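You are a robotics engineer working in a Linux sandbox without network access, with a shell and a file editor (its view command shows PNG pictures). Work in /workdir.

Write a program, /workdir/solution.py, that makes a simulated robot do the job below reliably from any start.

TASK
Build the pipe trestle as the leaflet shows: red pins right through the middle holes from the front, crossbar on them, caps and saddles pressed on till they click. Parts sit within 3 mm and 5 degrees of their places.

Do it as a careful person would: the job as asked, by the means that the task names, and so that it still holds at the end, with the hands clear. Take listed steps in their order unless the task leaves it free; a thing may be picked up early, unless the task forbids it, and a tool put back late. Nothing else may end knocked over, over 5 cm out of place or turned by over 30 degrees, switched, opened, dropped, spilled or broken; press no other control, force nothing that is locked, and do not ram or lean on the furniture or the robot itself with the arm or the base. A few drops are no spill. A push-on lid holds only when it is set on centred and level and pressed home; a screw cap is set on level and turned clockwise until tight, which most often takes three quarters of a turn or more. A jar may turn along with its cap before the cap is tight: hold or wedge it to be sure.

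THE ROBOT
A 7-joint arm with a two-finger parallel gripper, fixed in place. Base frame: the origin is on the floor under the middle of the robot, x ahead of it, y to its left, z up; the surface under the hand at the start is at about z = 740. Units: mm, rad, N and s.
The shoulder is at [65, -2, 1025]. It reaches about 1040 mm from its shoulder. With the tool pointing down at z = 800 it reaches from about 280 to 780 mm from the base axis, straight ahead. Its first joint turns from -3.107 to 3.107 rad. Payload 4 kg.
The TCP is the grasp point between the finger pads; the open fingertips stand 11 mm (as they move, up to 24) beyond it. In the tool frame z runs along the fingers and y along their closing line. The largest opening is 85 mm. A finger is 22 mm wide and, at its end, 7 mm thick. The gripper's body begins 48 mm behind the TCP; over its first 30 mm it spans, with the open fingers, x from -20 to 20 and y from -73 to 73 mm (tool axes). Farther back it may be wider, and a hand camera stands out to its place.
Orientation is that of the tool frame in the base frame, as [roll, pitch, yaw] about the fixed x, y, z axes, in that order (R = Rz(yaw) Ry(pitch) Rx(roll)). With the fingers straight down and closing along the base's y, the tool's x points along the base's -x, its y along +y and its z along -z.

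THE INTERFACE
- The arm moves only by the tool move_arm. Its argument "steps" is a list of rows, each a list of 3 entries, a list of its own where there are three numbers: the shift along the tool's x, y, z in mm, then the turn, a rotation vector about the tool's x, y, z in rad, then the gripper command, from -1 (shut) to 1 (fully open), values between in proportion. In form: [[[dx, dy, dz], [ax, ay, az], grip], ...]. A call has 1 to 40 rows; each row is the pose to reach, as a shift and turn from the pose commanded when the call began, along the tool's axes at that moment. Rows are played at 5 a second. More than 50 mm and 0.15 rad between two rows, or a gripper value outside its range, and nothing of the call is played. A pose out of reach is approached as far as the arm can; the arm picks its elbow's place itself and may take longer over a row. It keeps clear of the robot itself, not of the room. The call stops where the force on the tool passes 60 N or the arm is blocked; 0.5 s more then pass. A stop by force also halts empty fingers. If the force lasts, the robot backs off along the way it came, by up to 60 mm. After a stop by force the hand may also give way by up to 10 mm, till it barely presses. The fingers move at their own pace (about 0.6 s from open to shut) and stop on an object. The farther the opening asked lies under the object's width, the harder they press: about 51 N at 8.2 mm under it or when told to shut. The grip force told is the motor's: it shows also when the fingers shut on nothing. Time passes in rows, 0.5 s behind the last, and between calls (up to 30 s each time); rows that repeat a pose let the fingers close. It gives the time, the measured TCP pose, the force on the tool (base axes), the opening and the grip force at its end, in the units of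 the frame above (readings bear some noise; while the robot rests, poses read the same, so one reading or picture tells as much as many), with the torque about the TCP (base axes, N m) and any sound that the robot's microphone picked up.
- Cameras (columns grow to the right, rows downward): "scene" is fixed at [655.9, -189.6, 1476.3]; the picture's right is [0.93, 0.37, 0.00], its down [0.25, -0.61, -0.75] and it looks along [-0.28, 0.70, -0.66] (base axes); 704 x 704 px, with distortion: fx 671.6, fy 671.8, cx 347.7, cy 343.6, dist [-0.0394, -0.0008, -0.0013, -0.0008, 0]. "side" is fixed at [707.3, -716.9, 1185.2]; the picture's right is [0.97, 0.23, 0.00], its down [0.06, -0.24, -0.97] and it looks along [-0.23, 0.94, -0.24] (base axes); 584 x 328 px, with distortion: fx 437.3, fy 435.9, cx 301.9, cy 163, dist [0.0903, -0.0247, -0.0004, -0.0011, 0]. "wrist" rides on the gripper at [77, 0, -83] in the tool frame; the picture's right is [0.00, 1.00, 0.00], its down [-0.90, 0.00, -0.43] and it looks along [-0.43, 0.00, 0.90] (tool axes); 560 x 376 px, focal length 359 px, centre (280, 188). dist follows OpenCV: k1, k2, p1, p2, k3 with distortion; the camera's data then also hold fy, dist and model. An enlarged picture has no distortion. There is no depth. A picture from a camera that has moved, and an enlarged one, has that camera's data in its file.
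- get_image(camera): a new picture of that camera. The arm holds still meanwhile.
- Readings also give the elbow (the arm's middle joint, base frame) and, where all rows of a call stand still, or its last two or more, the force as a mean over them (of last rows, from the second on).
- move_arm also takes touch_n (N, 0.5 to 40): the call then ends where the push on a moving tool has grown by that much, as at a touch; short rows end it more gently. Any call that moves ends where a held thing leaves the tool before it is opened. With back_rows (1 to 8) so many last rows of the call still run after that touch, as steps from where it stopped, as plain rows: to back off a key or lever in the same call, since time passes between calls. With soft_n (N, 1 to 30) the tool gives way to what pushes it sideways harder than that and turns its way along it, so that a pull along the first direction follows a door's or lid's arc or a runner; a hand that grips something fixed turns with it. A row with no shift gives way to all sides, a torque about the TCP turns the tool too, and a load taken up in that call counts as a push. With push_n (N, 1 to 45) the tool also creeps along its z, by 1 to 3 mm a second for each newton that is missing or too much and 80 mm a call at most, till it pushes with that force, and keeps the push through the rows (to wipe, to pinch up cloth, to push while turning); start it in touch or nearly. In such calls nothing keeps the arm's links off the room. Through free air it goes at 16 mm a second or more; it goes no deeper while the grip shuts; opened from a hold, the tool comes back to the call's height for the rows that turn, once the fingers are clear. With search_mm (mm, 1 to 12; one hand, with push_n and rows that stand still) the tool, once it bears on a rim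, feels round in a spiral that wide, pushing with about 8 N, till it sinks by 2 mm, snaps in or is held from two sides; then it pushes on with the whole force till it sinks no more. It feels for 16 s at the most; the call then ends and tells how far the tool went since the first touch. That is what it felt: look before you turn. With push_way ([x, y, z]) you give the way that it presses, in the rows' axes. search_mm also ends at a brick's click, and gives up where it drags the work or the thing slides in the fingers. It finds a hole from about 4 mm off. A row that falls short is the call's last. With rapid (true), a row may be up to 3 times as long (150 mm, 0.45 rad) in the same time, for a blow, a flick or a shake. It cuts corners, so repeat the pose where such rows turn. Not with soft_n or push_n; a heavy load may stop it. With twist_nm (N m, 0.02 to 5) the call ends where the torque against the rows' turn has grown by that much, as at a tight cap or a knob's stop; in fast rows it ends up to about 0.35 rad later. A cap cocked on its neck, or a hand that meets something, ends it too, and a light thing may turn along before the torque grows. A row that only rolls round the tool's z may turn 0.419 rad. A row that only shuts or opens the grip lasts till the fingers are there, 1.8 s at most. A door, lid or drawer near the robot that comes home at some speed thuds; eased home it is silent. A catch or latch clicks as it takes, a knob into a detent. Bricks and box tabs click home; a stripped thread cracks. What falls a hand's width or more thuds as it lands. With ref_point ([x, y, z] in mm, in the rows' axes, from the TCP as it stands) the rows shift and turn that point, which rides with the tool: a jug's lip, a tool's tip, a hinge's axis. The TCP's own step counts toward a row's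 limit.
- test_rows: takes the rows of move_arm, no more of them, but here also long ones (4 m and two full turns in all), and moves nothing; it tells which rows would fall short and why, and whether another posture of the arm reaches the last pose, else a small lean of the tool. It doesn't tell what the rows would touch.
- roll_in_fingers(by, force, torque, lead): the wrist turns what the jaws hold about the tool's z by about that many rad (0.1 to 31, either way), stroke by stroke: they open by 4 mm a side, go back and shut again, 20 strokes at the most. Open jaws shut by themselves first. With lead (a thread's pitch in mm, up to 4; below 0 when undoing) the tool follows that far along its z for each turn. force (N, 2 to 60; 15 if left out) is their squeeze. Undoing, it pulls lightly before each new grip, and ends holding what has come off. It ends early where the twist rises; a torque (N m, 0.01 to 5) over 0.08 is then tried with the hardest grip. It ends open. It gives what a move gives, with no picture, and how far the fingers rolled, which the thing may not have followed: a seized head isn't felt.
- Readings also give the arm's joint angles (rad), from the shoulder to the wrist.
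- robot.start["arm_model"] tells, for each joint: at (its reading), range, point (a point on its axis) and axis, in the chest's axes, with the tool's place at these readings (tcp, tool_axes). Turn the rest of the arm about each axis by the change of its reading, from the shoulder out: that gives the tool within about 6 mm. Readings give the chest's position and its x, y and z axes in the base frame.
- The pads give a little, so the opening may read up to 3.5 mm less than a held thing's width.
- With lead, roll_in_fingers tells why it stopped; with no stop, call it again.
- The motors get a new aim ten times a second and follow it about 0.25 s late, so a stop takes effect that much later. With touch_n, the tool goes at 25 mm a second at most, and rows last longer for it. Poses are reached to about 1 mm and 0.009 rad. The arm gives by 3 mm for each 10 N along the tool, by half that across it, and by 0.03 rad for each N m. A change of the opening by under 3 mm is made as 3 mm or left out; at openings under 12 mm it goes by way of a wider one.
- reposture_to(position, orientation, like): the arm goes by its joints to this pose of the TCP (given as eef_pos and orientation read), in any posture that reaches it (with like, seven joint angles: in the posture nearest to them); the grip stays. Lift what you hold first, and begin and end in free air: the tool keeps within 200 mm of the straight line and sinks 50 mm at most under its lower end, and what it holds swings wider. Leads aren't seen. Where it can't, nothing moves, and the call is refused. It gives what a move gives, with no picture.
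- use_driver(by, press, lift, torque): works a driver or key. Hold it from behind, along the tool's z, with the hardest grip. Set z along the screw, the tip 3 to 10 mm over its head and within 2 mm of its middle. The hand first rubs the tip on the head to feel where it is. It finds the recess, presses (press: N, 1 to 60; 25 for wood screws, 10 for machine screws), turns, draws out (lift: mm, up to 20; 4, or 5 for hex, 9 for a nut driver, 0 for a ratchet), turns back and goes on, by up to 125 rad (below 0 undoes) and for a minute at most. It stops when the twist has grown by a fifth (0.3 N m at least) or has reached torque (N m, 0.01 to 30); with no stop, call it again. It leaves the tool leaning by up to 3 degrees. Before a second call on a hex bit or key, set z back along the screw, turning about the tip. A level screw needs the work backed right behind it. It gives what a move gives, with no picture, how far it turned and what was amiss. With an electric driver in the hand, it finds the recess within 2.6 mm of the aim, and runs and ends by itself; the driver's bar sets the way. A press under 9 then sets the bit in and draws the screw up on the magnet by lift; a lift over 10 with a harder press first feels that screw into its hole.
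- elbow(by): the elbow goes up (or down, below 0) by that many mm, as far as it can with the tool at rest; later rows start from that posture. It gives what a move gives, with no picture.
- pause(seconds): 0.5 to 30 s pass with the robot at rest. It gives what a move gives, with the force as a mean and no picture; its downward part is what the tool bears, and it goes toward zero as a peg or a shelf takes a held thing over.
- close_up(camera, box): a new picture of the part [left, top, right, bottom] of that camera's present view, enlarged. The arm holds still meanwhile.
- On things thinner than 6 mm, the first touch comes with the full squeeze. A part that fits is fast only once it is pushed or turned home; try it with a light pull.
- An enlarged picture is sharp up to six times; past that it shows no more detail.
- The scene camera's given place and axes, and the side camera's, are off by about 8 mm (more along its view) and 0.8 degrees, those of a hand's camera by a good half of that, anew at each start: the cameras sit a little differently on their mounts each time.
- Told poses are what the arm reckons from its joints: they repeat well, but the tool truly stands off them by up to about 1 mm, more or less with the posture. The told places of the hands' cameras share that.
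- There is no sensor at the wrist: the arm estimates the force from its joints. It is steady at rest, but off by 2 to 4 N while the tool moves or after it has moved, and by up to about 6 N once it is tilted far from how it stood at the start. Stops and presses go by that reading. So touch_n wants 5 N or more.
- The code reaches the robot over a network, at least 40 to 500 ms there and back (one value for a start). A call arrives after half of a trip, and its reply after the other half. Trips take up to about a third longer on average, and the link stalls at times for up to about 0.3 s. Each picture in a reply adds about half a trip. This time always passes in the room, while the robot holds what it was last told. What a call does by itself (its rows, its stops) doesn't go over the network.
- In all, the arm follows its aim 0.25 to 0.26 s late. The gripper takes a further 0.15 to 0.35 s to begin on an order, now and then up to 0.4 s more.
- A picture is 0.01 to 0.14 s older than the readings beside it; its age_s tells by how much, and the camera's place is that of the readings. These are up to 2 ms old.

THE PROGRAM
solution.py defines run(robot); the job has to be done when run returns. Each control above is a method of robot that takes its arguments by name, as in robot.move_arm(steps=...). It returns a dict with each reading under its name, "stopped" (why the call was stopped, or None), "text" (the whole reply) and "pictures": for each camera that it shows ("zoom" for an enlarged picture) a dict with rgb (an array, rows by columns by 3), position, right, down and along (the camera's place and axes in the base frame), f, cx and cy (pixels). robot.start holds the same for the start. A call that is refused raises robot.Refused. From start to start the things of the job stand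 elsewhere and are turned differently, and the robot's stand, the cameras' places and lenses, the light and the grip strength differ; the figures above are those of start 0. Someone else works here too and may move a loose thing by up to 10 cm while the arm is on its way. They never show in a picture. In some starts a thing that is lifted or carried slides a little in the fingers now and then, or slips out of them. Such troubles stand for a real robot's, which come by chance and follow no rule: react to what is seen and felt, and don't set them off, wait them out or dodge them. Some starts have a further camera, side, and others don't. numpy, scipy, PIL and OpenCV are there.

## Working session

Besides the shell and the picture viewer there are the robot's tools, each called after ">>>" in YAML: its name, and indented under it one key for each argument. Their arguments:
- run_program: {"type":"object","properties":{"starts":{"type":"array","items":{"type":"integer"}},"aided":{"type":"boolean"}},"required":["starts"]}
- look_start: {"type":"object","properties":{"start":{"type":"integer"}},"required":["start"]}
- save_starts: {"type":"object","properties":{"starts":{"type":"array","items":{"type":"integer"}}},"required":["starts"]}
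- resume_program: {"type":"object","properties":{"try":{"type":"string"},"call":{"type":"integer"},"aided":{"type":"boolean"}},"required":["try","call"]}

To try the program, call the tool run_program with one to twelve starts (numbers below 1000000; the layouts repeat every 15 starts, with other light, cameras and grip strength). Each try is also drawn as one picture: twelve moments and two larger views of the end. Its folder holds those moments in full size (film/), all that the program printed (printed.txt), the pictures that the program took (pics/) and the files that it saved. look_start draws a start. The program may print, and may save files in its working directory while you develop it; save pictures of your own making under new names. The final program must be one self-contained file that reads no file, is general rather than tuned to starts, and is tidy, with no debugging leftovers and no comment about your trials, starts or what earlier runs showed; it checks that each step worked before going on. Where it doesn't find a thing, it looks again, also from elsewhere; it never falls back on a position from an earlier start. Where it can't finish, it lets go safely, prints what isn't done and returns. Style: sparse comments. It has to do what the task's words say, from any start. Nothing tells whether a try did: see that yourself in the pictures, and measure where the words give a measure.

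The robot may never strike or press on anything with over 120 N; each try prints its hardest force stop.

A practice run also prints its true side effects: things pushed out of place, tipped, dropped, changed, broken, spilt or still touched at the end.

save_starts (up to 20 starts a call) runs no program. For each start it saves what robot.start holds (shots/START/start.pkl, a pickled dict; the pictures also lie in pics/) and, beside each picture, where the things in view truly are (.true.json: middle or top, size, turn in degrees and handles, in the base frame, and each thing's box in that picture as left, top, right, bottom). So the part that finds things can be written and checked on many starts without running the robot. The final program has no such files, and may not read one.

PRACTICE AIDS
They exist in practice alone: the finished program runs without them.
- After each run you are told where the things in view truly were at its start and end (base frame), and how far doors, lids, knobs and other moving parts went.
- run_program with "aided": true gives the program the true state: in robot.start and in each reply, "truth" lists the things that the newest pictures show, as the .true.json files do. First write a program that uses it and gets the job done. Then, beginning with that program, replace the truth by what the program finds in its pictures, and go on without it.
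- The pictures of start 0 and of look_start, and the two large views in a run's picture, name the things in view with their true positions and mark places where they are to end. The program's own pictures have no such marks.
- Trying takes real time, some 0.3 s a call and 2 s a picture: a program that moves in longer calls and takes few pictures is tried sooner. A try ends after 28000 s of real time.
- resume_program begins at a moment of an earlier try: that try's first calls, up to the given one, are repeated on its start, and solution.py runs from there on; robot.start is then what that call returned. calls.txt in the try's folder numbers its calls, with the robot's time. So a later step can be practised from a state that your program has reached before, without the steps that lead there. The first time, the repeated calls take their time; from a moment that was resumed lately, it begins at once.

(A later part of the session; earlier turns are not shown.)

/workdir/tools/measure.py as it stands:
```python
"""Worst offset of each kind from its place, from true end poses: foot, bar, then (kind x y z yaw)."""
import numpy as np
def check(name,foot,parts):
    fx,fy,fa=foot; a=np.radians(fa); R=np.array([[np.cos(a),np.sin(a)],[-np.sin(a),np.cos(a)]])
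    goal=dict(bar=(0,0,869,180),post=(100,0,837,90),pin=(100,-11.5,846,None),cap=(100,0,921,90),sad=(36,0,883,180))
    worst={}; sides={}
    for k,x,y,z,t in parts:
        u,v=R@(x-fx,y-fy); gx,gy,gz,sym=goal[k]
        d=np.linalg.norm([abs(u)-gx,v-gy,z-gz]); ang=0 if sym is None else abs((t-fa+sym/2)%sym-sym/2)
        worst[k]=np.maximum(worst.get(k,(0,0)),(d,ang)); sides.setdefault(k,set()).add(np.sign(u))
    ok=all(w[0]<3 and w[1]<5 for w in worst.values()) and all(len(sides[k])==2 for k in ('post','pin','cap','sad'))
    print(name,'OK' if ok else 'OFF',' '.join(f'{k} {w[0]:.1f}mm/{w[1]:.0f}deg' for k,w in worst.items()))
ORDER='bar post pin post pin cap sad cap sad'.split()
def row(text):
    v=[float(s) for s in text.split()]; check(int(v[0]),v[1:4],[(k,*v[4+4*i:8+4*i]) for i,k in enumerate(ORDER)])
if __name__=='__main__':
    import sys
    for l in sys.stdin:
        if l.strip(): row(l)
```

>>> run_program:
  starts: [220,221,222,223,224,225,226,227,228,229,231,245]

```text
start 220: the program ran to its end; ended at 552 s after 264 calls; force stops 0; side effects: none; picture: runs/039_start220/film.png
truly, at the start (base frame, mm): trestle foot middle [512.0, -19.0, 767.0], turned -90.0 degrees; sleeved crossbar middle [359.0, -70.0, 758.0], turned 118.0 degrees; trestle post middle [568.0, 202.0, 825.0], turned -13.0 degrees; locking pin middle [415.0, -251.0, 755.0], turned -102.0 degrees; trestle post middle [612.0, 270.0, 825.0], turned 151.0 degrees; locking pin middle [403.0, -309.0, 755.0], turned -102.0 degrees; post cap middle [513.0, -293.0, 750.0], turned 118.0 degrees; pipe saddle middle [543.0, -217.0, 755.0], turned -66.0 degrees; post cap middle [459.0, -387.0, 750.0], turned -104.0 degrees; pipe saddle middle [700.0, -355.0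, 755.0], turned 34.0 degrees; pin rest middle [406.0, -279.0, 748.0], turned -102.0 degrees; leaflet middle [751.0, -63.0, 873.0], turned -97.0 degrees
truly, at the end (base frame, mm): trestle foot middle [513.0, -19.0, 767.0], turned -90.0 degrees; sleeved crossbar middle [513.0, -19.0, 869.0], turned 90.0 degrees; trestle post middle [513.0, 81.0, 837.0], turned -90.0 degrees; locking pin middle [502.0, 81.0, 846.0], turned -90.0 degrees; trestle post middle [512.0, -119.0, 837.0], turned 90.0 degrees; locking pin middle [500.0, -119.0, 846.0], turned -90.0 degrees; post cap middle [513.0, 81.0, 921.0], turned 180.0 degrees; pipe saddle middle [513.0, 17.0, 883.0], turned 90.0 degrees; post cap middle [512.0, -119.0, 921.0], turned 0.0 degrees; pipe saddle middle [513.0, -55.0, 883.0], turned 90.0 degrees; leaflet middle [751.0, -63.0, 873.0], turned -97.0 degrees; pin rest middle [406.0, -279.0, 748.0], turned -102.0 degrees
truly, parts that move: brown sample box lid flap turns from 90 (shut) to 0 (open) degrees: 0 at the start, 0 to 0 on the way, 0 at the end; brown sample box left lid wing turns from 90 (shut) to 0 (open) degrees: 0 at the start, 0 to 0 on the way, 0 at the end; brown sample box lid turns from 90 (shut) to 0 (open) degrees: 0 at the start, 0 to 0 on the way, 0 at the end; brown sample box right lid wing turns from 90 (shut) to 0 (open) degrees: 0 at the start, 0 to 0 on the way, 0 at the end
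The trestle is built.

start 221: the program ran to its end; ended at 579 s after 292 calls; force stops 0; side effects: none; picture: runs/039_start221/film.png
truly, at the start (base frame, mm): trestle foot middle [487.0, 280.0, 767.0], turned 49.0 degrees; sleeved crossbar middle [298.0, 337.0, 758.0], turned -114.0 degrees; trestle post middle [326.0, 583.0, 825.0], turned -135.0 degrees; locking pin middle [501.0, 81.0, 755.0], turned -22.0 degrees; trestle post middle [213.0, 646.0, 825.0], turned -114.0 degrees; locking pin middle [557.0, 58.0, 755.0], turned -22.0 degrees; post cap middle [579.0, 230.0, 750.0], turned 26.0 degrees; pipe saddle middle [685.0, 230.0, 755.0], turned 36.0 degrees; post cap middle [630.0, 10.0, 750.0], turned -71.0 degrees; pipe saddle middle [764.0, 164.0, 755.0], turned -33.0 degrees
truly, at the end (base frame, mm): trestle foot middle [487.0, 280.0, 767.0], turned 49.0 degrees; sleeved crossbar middle [487.0, 281.0, 869.0], turned -131.0 degrees; trestle post middle [421.0, 205.0, 837.0], turned -131.0 degrees; locking pin middle [431.0, 198.0, 846.0], turned 49.0 degrees; trestle post middle [552.0, 356.0, 837.0], turned -131.0 degrees; locking pin middle [562.0, 349.0, 846.0], turned 49.0 degrees; post cap middle [421.0, 205.0, 921.0], turned 49.0 degrees; pipe saddle middle [463.0, 254.0, 883.0], turned 49.0 degrees; post cap middle [552.0, 356.0, 921.0], turned -41.0 degrees; pipe saddle middle [510.0, 308.0, 883.0], turned 50.0 degrees; pin rest middle [527.0, 67.0, 748.0], turned -21.0 degrees; leaflet middle [650.0, 508.0, 873.0], turned -45.0 degrees
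truly, parts that move: brown sample box lid flap turns from 90 (shut) to 0 (open) degrees: 0 at the start, 0 to 0 on the way, 0 at the end; brown sample box left lid wing turns from 90 (shut) to 0 (open) degrees: 0 at the start, 0 to 0 on the way, 0 at the end; brown sample box lid turns from 90 (shut) to 0 (open) degrees: 0 at the start, 0 to 0 on the way, 0 at the end; brown sample box right lid wing turns from 90 (shut) to 0 (open) degrees: 0 at the start, 0 to 0 on the way, 0 at the end
crossbar: the crossbar is not where it was
The trestle is built.

start 222: the program ran to its end; ended at 1081 s after 513 calls; force stops 0; side effects: none; picture: runs/039_start222/film.png
truly, at the start (base frame, mm): trestle foot middle [471.0, 344.0, 767.0], turned 46.0 degrees; sleeved crossbar middle [241.0, 511.0, 758.0], turned -149.0 degrees; trestle post middle [167.0, 743.0, 825.0], turned 169.0 degrees; locking pin middle [496.0, 189.0, 755.0], turned -52.0 degrees; trestle post middle [381.0, 611.0, 825.0], turned -133.0 degrees; locking pin middle [533.0, 142.0, 755.0], turned -52.0 degrees; post cap middle [586.0, 256.0, 750.0], turned -167.0 degrees; pipe saddle middle [667.0, 352.0, 755.0], turned -78.0 degrees; post cap middle [607.0, 120.0, 750.0], turned -50.0 degrees; pipe saddle middle [719.0, 293.0, 755.0], turned -30.0 degrees; pin rest middle [512.0, 163.0, 748.0], turned -52.0 degrees
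truly, at the end (base frame, mm): trestle foot middle [471.0, 345.0, 767.0], turned 46.0 degrees; sleeved crossbar middle [472.0, 345.0, 869.0], turned -134.0 degrees; trestle post middle [541.0, 416.0, 837.0], turned 136.0 degrees; locking pin middle [409.0, 264.0, 846.0], turned 45.0 degrees; trestle post middle [401.0, 273.0, 837.0], turned 136.0 degrees; locking pin middle [549.0, 407.0, 846.0], turned 45.0 degrees; post cap middle [401.0, 273.0, 921.0], turned -134.0 degrees; pipe saddle middle [496.0, 371.0, 883.0], turned 46.0 degrees; post cap middle [541.0, 416.0, 921.0], turned 46.0 degrees; pipe saddle middle [446.0, 320.0, 883.0], turned 46.0 degrees; pin rest middle [512.0, 163.0, 748.0], turned -52.0 degrees
truly, parts that move: brown sample box lid flap turns from 90 (shut) to 0 (open) degrees: 0 at the start, 0 to 0 on the way, 0 at the end; brown sample box left lid wing turns from 90 (shut) to 0 (open) degrees: 0 at the start, 0 to 0 on the way, 0 at the end; brown sample box lid turns from 90 (shut) to 0 (open) degrees: 0 at the start, 0 to 0 on the way, 0 at the end
left post: the post slipped out of the fingers
left post: the post slipped out of the fingers
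crossbar: the crossbar is not where it was
crossbar: the crossbar slipped out of the fingers
left saddle: the saddle slipped out of the fingers
right saddle: the saddle slipped out of the fingers
right saddle: the saddle slipped out of the fingers
The trestle is built.

start 223: the program ran to its end; ended at 453 s after 259 calls; force stops 0; side effects: none; picture: runs/039_start223/film.png
truly, at the start (base frame, mm): trestle foot middle [364.0, 304.0, 767.0], turned 131.0 degrees; sleeved crossbar middle [140.0, 507.0, 758.0], turned -52.0 degrees; trestle post middle [303.0, 495.0, 825.0], turned -112.0 degrees; locking pin middle [532.0, 128.0, 755.0], turned -46.0 degrees; trestle post middle [314.0, 639.0, 825.0], turned 123.0 degrees; locking pin middle [573.0, 84.0, 755.0], turned -46.0 degrees; post cap middle [488.0, 314.0, 750.0], turned -68.0 degrees; pipe saddle middle [574.0, 304.0, 755.0], turned -44.0 degrees; post cap middle [597.0, 215.0, 750.0], turned -66.0 degrees; pipe saddle middle [684.0, 211.0, 755.0], turned -9.0 degrees; leaflet middle [615.0, 530.0, 873.0], turned -41.0 degrees
truly, at the end (base frame, mm): trestle foot middle [364.0, 304.0, 767.0], turned 131.0 degrees; sleeved crossbar middle [364.0, 304.0, 869.0], turned -49.0 degrees; trestle post middle [430.0, 229.0, 837.0], turned -139.0 degrees; locking pin middle [438.0, 237.0, 846.0], turned 131.0 degrees; trestle post middle [298.0, 379.0, 837.0], turned 131.0 degrees; locking pin middle [307.0, 387.0, 846.0], turned 131.0 degrees; post cap middle [430.0, 229.0, 921.0], turned -49.0 degrees; pipe saddle middle [387.0, 277.0, 883.0], turned -49.0 degrees; post cap middle [298.0, 379.0, 921.0], turned -49.0 degrees; pipe saddle middle [340.0, 331.0, 883.0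], turned 131.0 degrees; leaflet middle [615.0, 530.0, 873.0], turned -41.0 degrees
truly, parts that move: brown sample box lid flap turns from 90 (shut) to 0 (open) degrees: 0 at the start, 0 to 0 on the way, 0 at the end; brown sample box left lid wing turns from 90 (shut) to 0 (open) degrees: 0 at the start, 0 to 0 on the way, 0 at the end; brown sample box lid turns from 90 (shut) to 0 (open) degrees: 0 at the start, 0 to 0 on the way, 0 at the end; brown sample box right lid wing turns from 90 (shut) to 0 (open) degrees: 0 at the start, 0 to 0 on the way, 0 at the end
The trestle is built.

start 224: the program ran to its end; ended at 581 s after 299 calls; force stops 0; side effects: none; picture: runs/039_start224/film.png
truly, at the start (base frame, mm): trestle foot middle [482.0, -4.0, 767.0], turned 84.0 degrees; sleeved crossbar middle [352.0, 208.0, 758.0], turned -104.0 degrees; trestle post middle [584.0, -154.0, 825.0], turned 88.0 degrees; locking pin middle [363.0, -282.0, 755.0], turned -84.0 degrees; trestle post middle [602.0, -40.0, 825.0], turned -133.0 degrees; locking pin middle [369.0, -342.0, 755.0], turned -84.0 degrees; post cap middle [518.0, -252.0, 750.0], turned -102.0 degrees; pipe saddle middle [589.0, -264.0, 755.0], turned -116.0 degrees; post cap middle [500.0, -368.0, 750.0], turned -92.0 degrees; pipe saddle middle [676.0, -367.0, 755.0], turned -157.0 degrees; pin rest middle [362.0, -312.0, 748.0], turned -84.0 degrees; nut carton middle [460.0, -545.0, 749.0], turned -3.0 degrees
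truly, at the end (base frame, mm): trestle foot middle [482.0, -4.0, 767.0], turned 84.0 degrees; sleeved crossbar middle [482.0, -4.0, 869.0], turned -96.0 degrees; trestle post middle [471.0, -104.0, 837.0], turned 84.0 degrees; locking pin middle [483.0, -105.0, 846.0], turned 84.0 degrees; trestle post middle [492.0, 95.0, 837.0], turned -96.0 degrees; locking pin middle [504.0, 93.0, 846.0], turned 83.0 degrees; post cap middle [471.0, -104.0, 921.0], turned -96.0 degrees; pipe saddle middle [478.0, -40.0, 883.0], turned 84.0 degrees; post cap middle [492.0, 95.0, 921.0], turned -96.0 degrees; pipe saddle middle [485.0, 32.0, 883.0], turned -96.0 degrees; leaflet middle [793.0, -28.0, 873.0], turned -107.0 degrees
truly, parts that move: brown sample box lid flap turns from 90 (shut) to 0 (open) degrees: 0 at the start, 0 to 0 on the way, 0 at the end; brown sample box left lid wing turns from 90 (shut) to 0 (open) degrees: 0 at the start, 0 to 0 on the way, 0 at the end; brown sample box lid turns from 90 (shut) to 0 (open) degrees: 0 at the start, 0 to 0 on the way, 0 at the end; brown sample box right lid wing turns from 90 (shut) to 0 (open) degrees: 0 at the start, 0 to 0 on the way, 0 at the end
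The trestle is built.

start 225: the program ran to its end; ended at 629 s after 298 calls; force stops 0; side effects: none; picture: runs/039_start225/film.png
truly, at the start (base frame, mm): trestle foot middle [503.0, 413.0, 767.0], turned -131.0 degrees; sleeved crossbar middle [372.0, 602.0, 758.0], turned -73.0 degrees; trestle post middle [349.0, 409.0, 825.0], turned -137.0 degrees; locking pin middle [552.0, 274.0, 755.0], turned -59.0 degrees; trestle post middle [191.0, 669.0, 825.0], turned -108.0 degrees; locking pin middle [582.0, 223.0, 755.0], turned -59.0 degrees; post cap middle [592.0, 366.0, 750.0], turned -29.0 degrees; pipe saddle middle [667.0, 394.0, 755.0], turned -46.0 degrees; post cap middle [674.0, 313.0, 750.0], turned 116.0 degrees; pipe saddle middle [756.0, 399.0, 755.0], turned -146.0 degrees
truly, at the end (base frame, mm): trestle foot middle [503.0, 413.0, 767.0], turned -131.0 degrees; sleeved crossbar middle [504.0, 414.0, 869.0], turned -131.0 degrees; trestle post middle [569.0, 489.0, 837.0], turned -131.0 degrees; locking pin middle [560.0, 497.0, 846.0], turned -132.0 degrees; trestle post middle [438.0, 338.0, 837.0], turned -131.0 degrees; locking pin middle [429.0, 346.0, 846.0], turned -131.0 degrees; post cap middle [569.0, 489.0, 921.0], turned -41.0 degrees; pipe saddle middle [528.0, 440.0, 883.0], turned -132.0 degrees; post cap middle [438.0, 338.0, 921.0], turned 139.0 degrees; pipe saddle middle [480.0, 386.0, 883.0], turned -131.0 degrees; pin rest middle [564.0, 247.0, 748.0], turned -59.0 degrees
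truly, parts that move: brown sample box lid flap turns from 90 (shut) to 0 (open) degrees: 0 at the start, 0 to 0 on the way, 0 at the end; brown sample box left lid wing turns from 90 (shut) to 0 (open) degrees: 0 at the start, 0 to 0 on the way, 0 at the end; brown sample box lid turns from 90 (shut) to 0 (open) degrees: 0 at the start, 0 to 0 on the way, 0 at the end; brown sample box left back ear turns from 90 (shut) to 0 (open) degrees: 0 at the start, 0 to 0 on the way, 0 at the end
The trestle is built.

start 226: the program ran to its end; ended at 793 s after 390 calls; force stops 0; side effects: none; picture: runs/039_start226/film.png
truly, at the start (base frame, mm): trestle foot middle [368.0, 491.0, 767.0], turned 138.0 degrees; sleeved crossbar middle [106.0, 583.0, 758.0], turned -40.0 degrees; trestle post middle [275.0, 399.0, 825.0], turned -101.0 degrees; locking pin middle [427.0, 222.0, 755.0], turned -65.0 degrees; trestle post middle [269.0, 714.0, 825.0], turned -109.0 degrees; locking pin middle [453.0, 167.0, 755.0], turned -65.0 degrees; post cap middle [549.0, 282.0, 750.0], turned -109.0 degrees; pipe saddle middle [592.0, 421.0, 755.0], turned -64.0 degrees; post cap middle [577.0, 216.0, 750.0], turned -47.0 degrees; pipe saddle middle [685.0, 434.0, 755.0], turned -74.0 degrees; pin rest middle [437.0, 193.0, 748.0], turned -65.0 degrees
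truly, at the end (base frame, mm): trestle foot middle [368.0, 491.0, 767.0], turned 138.0 degrees; sleeved crossbar middle [367.0, 491.0, 869.0], turned -42.0 degrees; trestle post middle [442.0, 424.0, 837.0], turned -132.0 degrees; locking pin middle [449.0, 433.0, 846.0], turned 138.0 degrees; trestle post middle [293.0, 558.0, 837.0], turned -132.0 degrees; locking pin middle [301.0, 567.0, 846.0], turned 138.0 degrees; post cap middle [442.0, 424.0, 921.0], turned -132.0 degrees; pipe saddle middle [393.0, 466.0, 883.0], turned -42.0 degrees; post cap middle [293.0, 558.0, 921.0], turned -42.0 degrees; pipe saddle middle [340.0, 515.0, 883.0], turned 138.0 degrees; pin rest middle [437.0, 193.0, 748.0], turned -65.0 degrees
truly, parts that move: brown sample box lid flap turns from 90 (shut) to 0 (open) degrees: 0 at the start, 0 to 0 on the way, 0 at the end; brown sample box lid turns from 90 (shut) to 0 (open) degrees: 0 at the start, 0 to 0 on the way, 0 at the end; brown sample box left lid wing turns from 90 (shut) to 0 (open) degrees: 0 at the start, 0 to 0 on the way, 0 at the end; brown sample box right lid wing turns from 90 (shut) to 0 (open) degrees: 0 at the start, 0 to 0 on the way, 0 at the end
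right pin: the pin slipped out of the fingers
crossbar: the crossbar slipped out of the fingers
right saddle: the saddle slipped out of the fingers
The trestle is built.

start 227: the program ran to its end; ended at 623 s after 341 calls; force stops 0; side effects: none; picture: runs/039_start227/film.png
truly, at the start (base frame, mm): trestle foot middle [509.0, 475.0, 767.0], turned 133.0 degrees; sleeved crossbar middle [214.0, 430.0, 758.0], turned -53.0 degrees; trestle post middle [345.0, 511.0, 825.0], turned -67.0 degrees; locking pin middle [565.0, 180.0, 755.0], turned 161.0 degrees; trestle post middle [388.0, 241.0, 825.0], turned 133.0 degrees; locking pin middle [624.0, 152.0, 755.0], turned -47.0 degrees; post cap middle [692.0, 208.0, 750.0], turned -52.0 degrees; pipe saddle middle [712.0, 345.0, 755.0], turned -33.0 degrees; post cap middle [711.0, 123.0, 750.0], turned -10.0 degrees; pipe saddle middle [784.0, 283.0, 755.0], turned -64.0 degrees; pin rest middle [601.0, 172.0, 748.0], turned -47.0 degrees
truly, at the end (base frame, mm): trestle foot middle [508.0, 474.0, 767.0], turned 133.0 degrees; sleeved crossbar middle [508.0, 474.0, 869.0], turned -47.0 degrees; trestle post middle [439.0, 547.0, 837.0], turned -47.0 degrees; locking pin middle [584.0, 409.0, 846.0], turned 134.0 degrees; trestle post middle [576.0, 401.0, 837.0], turned 133.0 degrees; locking pin middle [448.0, 555.0, 846.0], turned 132.0 degrees; post cap middle [576.0, 401.0, 921.0], turned -47.0 degrees; pipe saddle middle [532.0, 447.0, 883.0], turned 133.0 degrees; post cap middle [439.0, 547.0, 921.0], turned 43.0 degrees; pipe saddle middle [483.0, 500.0, 883.0], turned 133.0 degrees
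truly, parts that move: brown sample box lid flap turns from 90 (shut) to 0 (open) degrees: 0 at the start, 0 to 0 on the way, 0 at the end; brown sample box lid turns from 90 (shut) to 0 (open) degrees: 0 at the start, 0 to 0 on the way, 0 at the end; brown sample box left lid wing turns from 90 (shut) to 0 (open) degrees: 0 at the start, 0 to 0 on the way, 0 at the end; brown sample box right lid wing turns from 90 (shut) to 0 (open) degrees: 0 at the start, 0 to 0 on the way, 0 at the end
right pin: the pin is not where it was
The trestle is built.

start 228: the program ran to its end; ended at 691 s after 347 calls; force stops 0; side effects: none; picture: runs/039_start228/film.png
truly, at the start (base frame, mm): trestle foot middle [552.0, 112.0, 767.0], turned -114.0 degrees; sleeved crossbar middle [375.0, 335.0, 758.0], turned -80.0 degrees; trestle post middle [374.0, -17.0, 825.0], turned -109.0 degrees; locking pin middle [404.0, -174.0, 755.0], turned -100.0 degrees; trestle post middle [575.0, 333.0, 825.0], turned 66.0 degrees; locking pin middle [393.0, -233.0, 755.0], turned -100.0 degrees; post cap middle [548.0, -172.0, 750.0], turned -78.0 degrees; pipe saddle middle [649.0, -168.0, 755.0], turned 179.0 degrees; post cap middle [605.0, -249.0, 750.0], turned -72.0 degrees; pipe saddle middle [689.0, -230.0, 755.0], turned -86.0 degrees; pin rest middle [395.0, -203.0, 748.0], turned -100.0 degrees; nut carton middle [460.0, -445.0, 749.0], turned -3.0 degrees; washer carton middle [570.0, -445.0, 749.0], turned -3.0 degrees; brown sample box lid flap middle [490.0, -549.0, 741.0], turned to 0.0 degrees (shut 90.0, open 0.0); brown sample box left lid wing middle [380.0, -637.0, 741.0], turned to 0.0 degrees (shut 90.0, open 0.0)
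truly, at the end (base frame, mm): trestle foot middle [552.0, 112.0, 767.0], turned -114.0 degrees; sleeved crossbar middle [552.0, 113.0, 869.0], turned -114.0 degrees; trestle post middle [511.0, 21.0, 837.0], turned -114.0 degrees; locking pin middle [583.0, 209.0, 846.0], turned -114.0 degrees; trestle post middle [593.0, 204.0, 837.0], turned -24.0 degrees; locking pin middle [501.0, 26.0, 846.0], turned -114.0 degrees; post cap middle [593.0, 204.0, 921.0], turned 156.0 degrees; pipe saddle middle [568.0, 146.0, 883.0], turned -114.0 degrees; post cap middle [511.0, 21.0, 921.0], turned -114.0 degrees; pipe saddle middle [538.0, 80.0, 883.0], turned 66.0 degrees; leaflet middle [814.0, 35.0, 873.0], turned -81.0 degrees
truly, parts that move: brown sample box lid flap turns from 90 (shut) to 0 (open) degrees: 0 at the start, 0 to 0 on the way, 0 at the end; brown sample box left lid wing turns from 90 (shut) to 0 (open) degrees: 0 at the start, 0 to 0 on the way, 0 at the end; brown sample box lid turns from 90 (shut) to 0 (open) degrees: 0 at the start, 0 to 0 on the way, 0 at the end; brown sample box right lid wing turns from 90 (shut) to 0 (open) degrees: 0 at the start, 0 to 0 on the way, 0 at the end
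left cap: the cap slipped out of the fingers
left cap: the cap did not stay where it was put
The trestle is built.

start 229: the program ran to its end; ended at 553 s after 292 calls; force stops 0; side effects: none; picture: runs/039_start229/film.png
truly, at the start (base frame, mm): trestle foot middle [451.0, 326.0, 767.0], turned 136.0 degrees; sleeved crossbar middle [227.0, 370.0, 758.0], turned 127.0 degrees; trestle post middle [217.0, 266.0, 825.0], turned -104.0 degrees; locking pin middle [545.0, 99.0, 755.0], turned -72.0 degrees; trestle post middle [283.0, 506.0, 825.0], turned 162.0 degrees; locking pin middle [564.0, 42.0, 755.0], turned -72.0 degrees; post cap middle [648.0, 170.0, 750.0], turned 177.0 degrees; pipe saddle middle [687.0, 231.0, 755.0], turned 55.0 degrees; post cap middle [743.0, 181.0, 750.0], turned -73.0 degrees; pipe saddle middle [782.0, 281.0, 755.0], turned -10.0 degrees; pin rest middle [551.0, 69.0, 748.0], turned -72.0 degrees
truly, at the end (base frame, mm): trestle foot middle [451.0, 326.0, 767.0], turned 136.0 degrees; sleeved crossbar middle [451.0, 326.0, 869.0], turned -44.0 degrees; trestle post middle [523.0, 257.0, 837.0], turned -134.0 degrees; locking pin middle [532.0, 265.0, 846.0], turned 136.0 degrees; trestle post middle [378.0, 395.0, 837.0], turned 136.0 degrees; locking pin middle [387.0, 403.0, 846.0], turned 135.0 degrees; post cap middle [523.0, 257.0, 921.0], turned 136.0 degrees; pipe saddle middle [477.0, 301.0, 883.0], turned -43.0 degrees; post cap middle [378.0, 395.0, 921.0], turned -44.0 degrees; pipe saddle middle [425.0, 351.0, 883.0], turned -44.0 degrees; leaflet middle [623.0, 521.0, 873.0], turned -47.0 degrees
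truly, parts that move: brown sample box lid flap turns from 90 (shut) to 0 (open) degrees: 0 at the start, 0 to 0 on the way, 0 at the end; brown sample box left lid wing turns from 90 (shut) to 0 (open) degrees: 0 at the start, 0 to 0 on the way, 0 at the end; brown sample box right lid wing turns from 90 (shut) to 0 (open) degrees: 0 at the start, 0 to 0 on the way, 0 at the end
The trestle is built.

start 231: the program ran to its end; ended at 610 s after 305 calls; force stops 0; side effects: none; picture: runs/039_start231/film.png
truly, at the start (base frame, mm): trestle foot middle [391.0, 511.0, 767.0], turned 131.0 degrees; sleeved crossbar middle [285.0, 441.0, 758.0], turned 128.0 degrees; trestle post middle [599.0, 448.0, 825.0], turned -4.0 degrees; locking pin middle [524.0, 213.0, 755.0], turned -21.0 degrees; trestle post middle [255.0, 373.0, 825.0], turned -114.0 degrees; locking pin middle [580.0, 192.0, 755.0], turned -21.0 degrees; post cap middle [617.0, 290.0, 750.0], turned -35.0 degrees; pipe saddle middle [511.0, 345.0, 755.0], turned -129.0 degrees; post cap middle [731.0, 280.0, 750.0], turned -48.0 degrees; pipe saddle middle [690.0, 362.0, 755.0], turned -70.0 degrees; pin rest middle [551.0, 199.0, 748.0], turned -21.0 degrees; nut carton middle [781.0, 81.0, 749.0], turned 42.0 degrees
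truly, at the end (base frame, mm): trestle foot middle [391.0, 511.0, 767.0], turned 131.0 degrees; sleeved crossbar middle [391.0, 512.0, 869.0], turned 131.0 degrees; trestle post middle [457.0, 436.0, 837.0], turned 41.0 degrees; locking pin middle [466.0, 444.0, 846.0], turned 130.0 degrees; trestle post middle [325.0, 587.0, 837.0], turned -139.0 degrees; locking pin middle [334.0, 595.0, 846.0], turned 131.0 degrees; post cap middle [457.0, 436.0, 921.0], turned -49.0 degrees; pipe saddle middle [414.0, 484.0, 883.0], turned -49.0 degrees; post cap middle [325.0, 587.0, 921.0], turned -49.0 degrees; pipe saddle middle [367.0, 538.0, 883.0], turned -49.0 degrees
The trestle is built.

start 245: the program ran to its end; ended at 563 s after 278 calls; force stops 0; side effects: none; picture: runs/039_start245/film.png
truly, at the start (base frame, mm): trestle foot middle [516.0, 384.0, 767.0], turned -109.0 degrees; sleeved crossbar middle [256.0, 499.0, 758.0], turned 180.0 degrees; trestle post middle [308.0, 658.0, 825.0], turned -166.0 degrees; locking pin middle [571.0, 146.0, 755.0], turned -42.0 degrees; trestle post middle [192.0, 682.0, 825.0], turned 22.0 degrees; locking pin middle [615.0, 105.0, 755.0], turned -42.0 degrees; post cap middle [680.0, 286.0, 750.0], turned 119.0 degrees; pipe saddle middle [720.0, 345.0, 755.0], turned -37.0 degrees; post cap middle [642.0, 242.0, 750.0], turned -67.0 degrees; pipe saddle middle [803.0, 308.0, 755.0], turned -68.0 degrees
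truly, at the end (base frame, mm): trestle foot middle [516.0, 384.0, 767.0], turned -109.0 degrees; sleeved crossbar middle [516.0, 385.0, 869.0], turned -109.0 degrees; trestle post middle [548.0, 479.0, 837.0], turned 161.0 degrees; locking pin middle [537.0, 484.0, 846.0], turned -109.0 degrees; trestle post middle [484.0, 290.0, 837.0], turned -19.0 degrees; locking pin middle [473.0, 294.0, 846.0], turned -109.0 degrees; post cap middle [548.0, 479.0, 921.0], turned 161.0 degrees; pipe saddle middle [529.0, 419.0, 883.0], turned 71.0 degrees; post cap middle [484.0, 290.0, 921.0], turned -19.0 degrees; pipe saddle middle [505.0, 351.0, 883.0], turned 71.0 degrees; pin rest middle [591.0, 123.0, 748.0], turned -42.0 degrees
truly, parts that move: brown sample box lid flap turns from 90 (shut) to 0 (open) degrees: 0 at the start, 0 to 0 on the way, 0 at the end; brown sample box lid turns from 90 (shut) to 0 (open) degrees: 0 at the start, 0 to 0 on the way, 0 at the end
The trestle is built.
```

```bash
cd /workdir && python3 tools/measure.py <<'EOF'
220 513 -19 -90  513 -19 869 90  513 81 837 -90  502 81 846 -90  512 -119 837 90  500 -119 846 -90  513 81 921 180  513 17 883 90  512 -119 921 0  513 -55 883 90
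221 487 280 49  487 281 869 -131  421 205 837 -131  431 198 846 49  552 356 837 -131  562 349 846 49  421 205 921 49  463 254 883 49  552 356 921 -41  510 308 883 50
222 471 345 46  472 345 869 -134  541 416 837 136  409 264 846 45  401 273 837 136  549 407 846 45  401 273 921 -134  496 371 883 46  541 416 921 46  446 320 883 46
223 364 304 131  364 304 869 -49  430 229 837 -139  438 237 846 131  298 379 837 131  307 387 846 131  430 229 921 -49  387 277 883 -49  298 379 921 -49  340 331 883 131
224 482 -4 84  482 -4 869 -96  471 -104 837 84  483 -105 846 84  492 95 837 -96  504 93 846 83  471 -104 921 -96  478 -40 883 84  492 95 921 -96  485 32 883 -96
225 503 413 -131  504 414 869 -131  569 489 837 -131  560 497 846 -132  438 338 837 -131  429 346 846 -131  569 489 921 -41  528 440 883 -132  438 338 921 139  480 386 883 -131
226 368 491 138  367 491 869 -42  442 424 837 -132  449 433 846 138  293 558 837 -132  301 567 846 138  442 424 921 -132  393 466 883 -42  293 558 921 -42  340 515 883 138
227 508 474 133  508 474 869 -47  439 547 837 -47  584 409 846 134  576 401 837 133  448 555 846 132  576 401 921 -47  532 447 883 133  439 547 921 43  483 500 883 133
228 552 112 -114  552 113 869 -114  511 21 837 -114  583 209 846 -114  593 204 837 -24  501 26 846 -114  593 204 921 156  568 146 883 -114  511 21 921 -114  538 80 883 66
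229 451 326 136  451 326 869 -44  523 257 837 -134  532 265 846 136  378 395 837 136  387 403 846 135  523 257 921 136  477 301 883 -43  378 395 921 -44  425 351 883 -44
231 391 511 131  391 512 869 131  457 436 837 41  466 444 846 130  325 587 837 -139  334 595 846 131  457 436 921 -49  414 484 883 -49  325 587 921 -49  367 538 883 -49
245 516 384 -109  516 385 869 -109  548 479 837 161  537 484 846 -109  484 290 837 -19  473 294 846 -109  548 479 921 161  529 419 883 71  484 290 921 -19  505 351 883 71
EOF
echo "slips:"; cat runs/03[89]_start*/printed.txt | grep -c "slipped out"; grep -l "slipped out" runs/03[89]_start*/printed.txt | wc -l
cat runs/03[89]_start*/printed.txt | grep -v "slipped out\|is built" 
md5sum solution.py runs/03[89]_start*/solution.py | cut -d' ' -f1 | sort | uniq -c
grep -nE "#" solution.py; grep -nE "^import|^from|open\(|truth|pickle|sleep" solution.py
```

```text
220 OK bar 0.0mm/0deg post 1.0mm/0deg pin 1.5mm/0deg cap 1.0mm/0deg sad 0.0mm/0deg
221 OK bar 1.0mm/0deg post 0.8mm/0deg pin 1.4mm/0deg cap 0.8mm/0deg sad 1.2mm/1deg
222 OK bar 1.0mm/0deg post 1.1mm/0deg pin 2.0mm/0deg cap 1.1mm/0deg sad 0.9mm/0deg
223 OK bar 0.0mm/0deg post 0.6mm/0deg pin 1.0mm/0deg cap 0.6mm/0deg sad 0.6mm/0deg
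224 OK bar 0.0mm/0deg post 0.8mm/0deg pin 1.3mm/0deg cap 0.8mm/0deg sad 0.8mm/0deg
225 OK bar 1.4mm/0deg post 0.8mm/0deg pin 1.0mm/0deg cap 0.8mm/0deg sad 1.4mm/1deg
226 OK bar 1.0mm/0deg post 0.7mm/0deg pin 1.1mm/0deg cap 0.7mm/0deg sad 2.0mm/0deg
227 OK bar 0.0mm/0deg post 0.8mm/0deg pin 0.7mm/0deg cap 0.8mm/0deg sad 0.9mm/0deg
228 OK bar 1.0mm/0deg post 0.7mm/0deg pin 1.3mm/0deg cap 0.7mm/0deg sad 1.8mm/0deg
229 OK bar 0.0mm/0deg post 1.2mm/0deg pin 1.1mm/0deg cap 1.2mm/0deg sad 0.1mm/1deg
231 OK bar 1.0mm/0deg post 0.7mm/0deg pin 1.2mm/0deg cap 0.7mm/0deg sad 0.6mm/0deg
245 OK bar 1.0mm/0deg post 0.8mm/0deg pin 1.8mm/0deg cap 0.8mm/0deg sad 1.6mm/0deg
slips:
20
8
right pin: the pin has swung too far in the fingers
right cap: the cap could not be gripped
crossbar: the crossbar is not where it was
crossbar: the crossbar is not where it was
right pin: the pin is not where it was
left cap: the cap did not stay where it was put
     25 8d292c58e02a3033df18c755eb9adb6b
12:# Sizes of the kit (mm). In the foot's frame x runs along it and the front is at -y.
72:# ---------------------------------------------------------------- shapes
74:# Pairs of colour mixes, one of which rises across an edge from outside to inside. ANY takes whatever change there is.
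260:# ---------------------------------------------------------------- fitting shapes to pictures
489:# ---------------------------------------------------------------- moving the arm
754:# ---------------------------------------------------------------- finding things
1058:# ---------------------------------------------------------------- grips and places
1172:# ---------------------------------------------------------------- knowing the table
1479:        if kind == "pin":  # it droops once its tip is out of the post's far wall
1523:# ---------------------------------------------------------------- building
1530:    # Planning
1595:        if part.kind == "pin":  # its tilt shows best with the camera on the side of its tip
1629:    # Handling
1763:        if j < i and foot[j] > max(.6, foot[i] + .15):  # a post's top may be too near the lens to be trusted
1932:    except Exception as reason:  # whatever stops the work, the hand still has to let go and get clear
2:import contextlib
3:import itertools
5:import cv2
6:import numpy as np
7:from scipy.spatial.transform import Rotation
```

View /workdir/runs/039_start222/film.png

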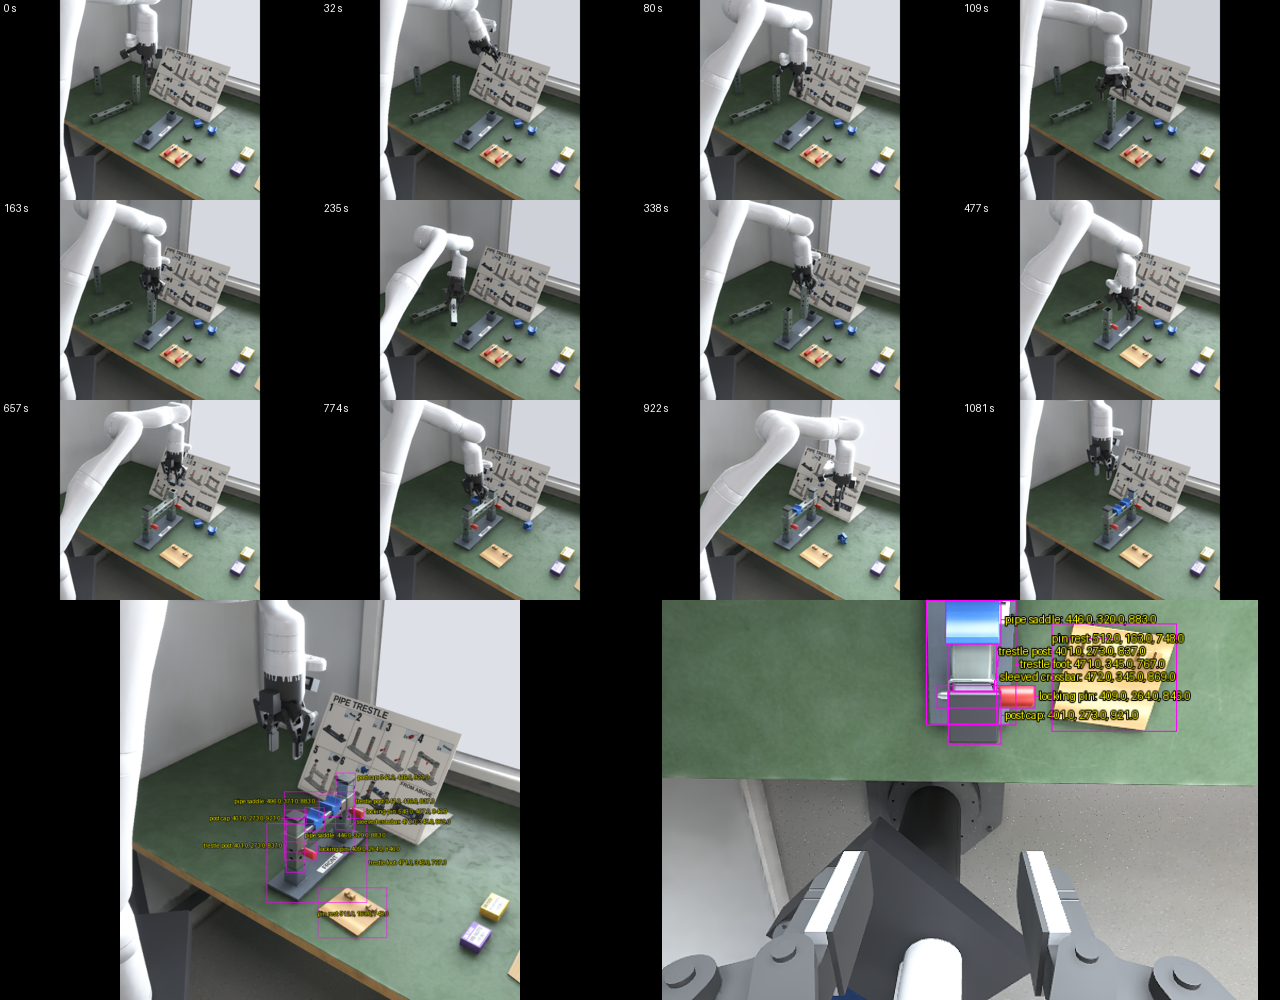

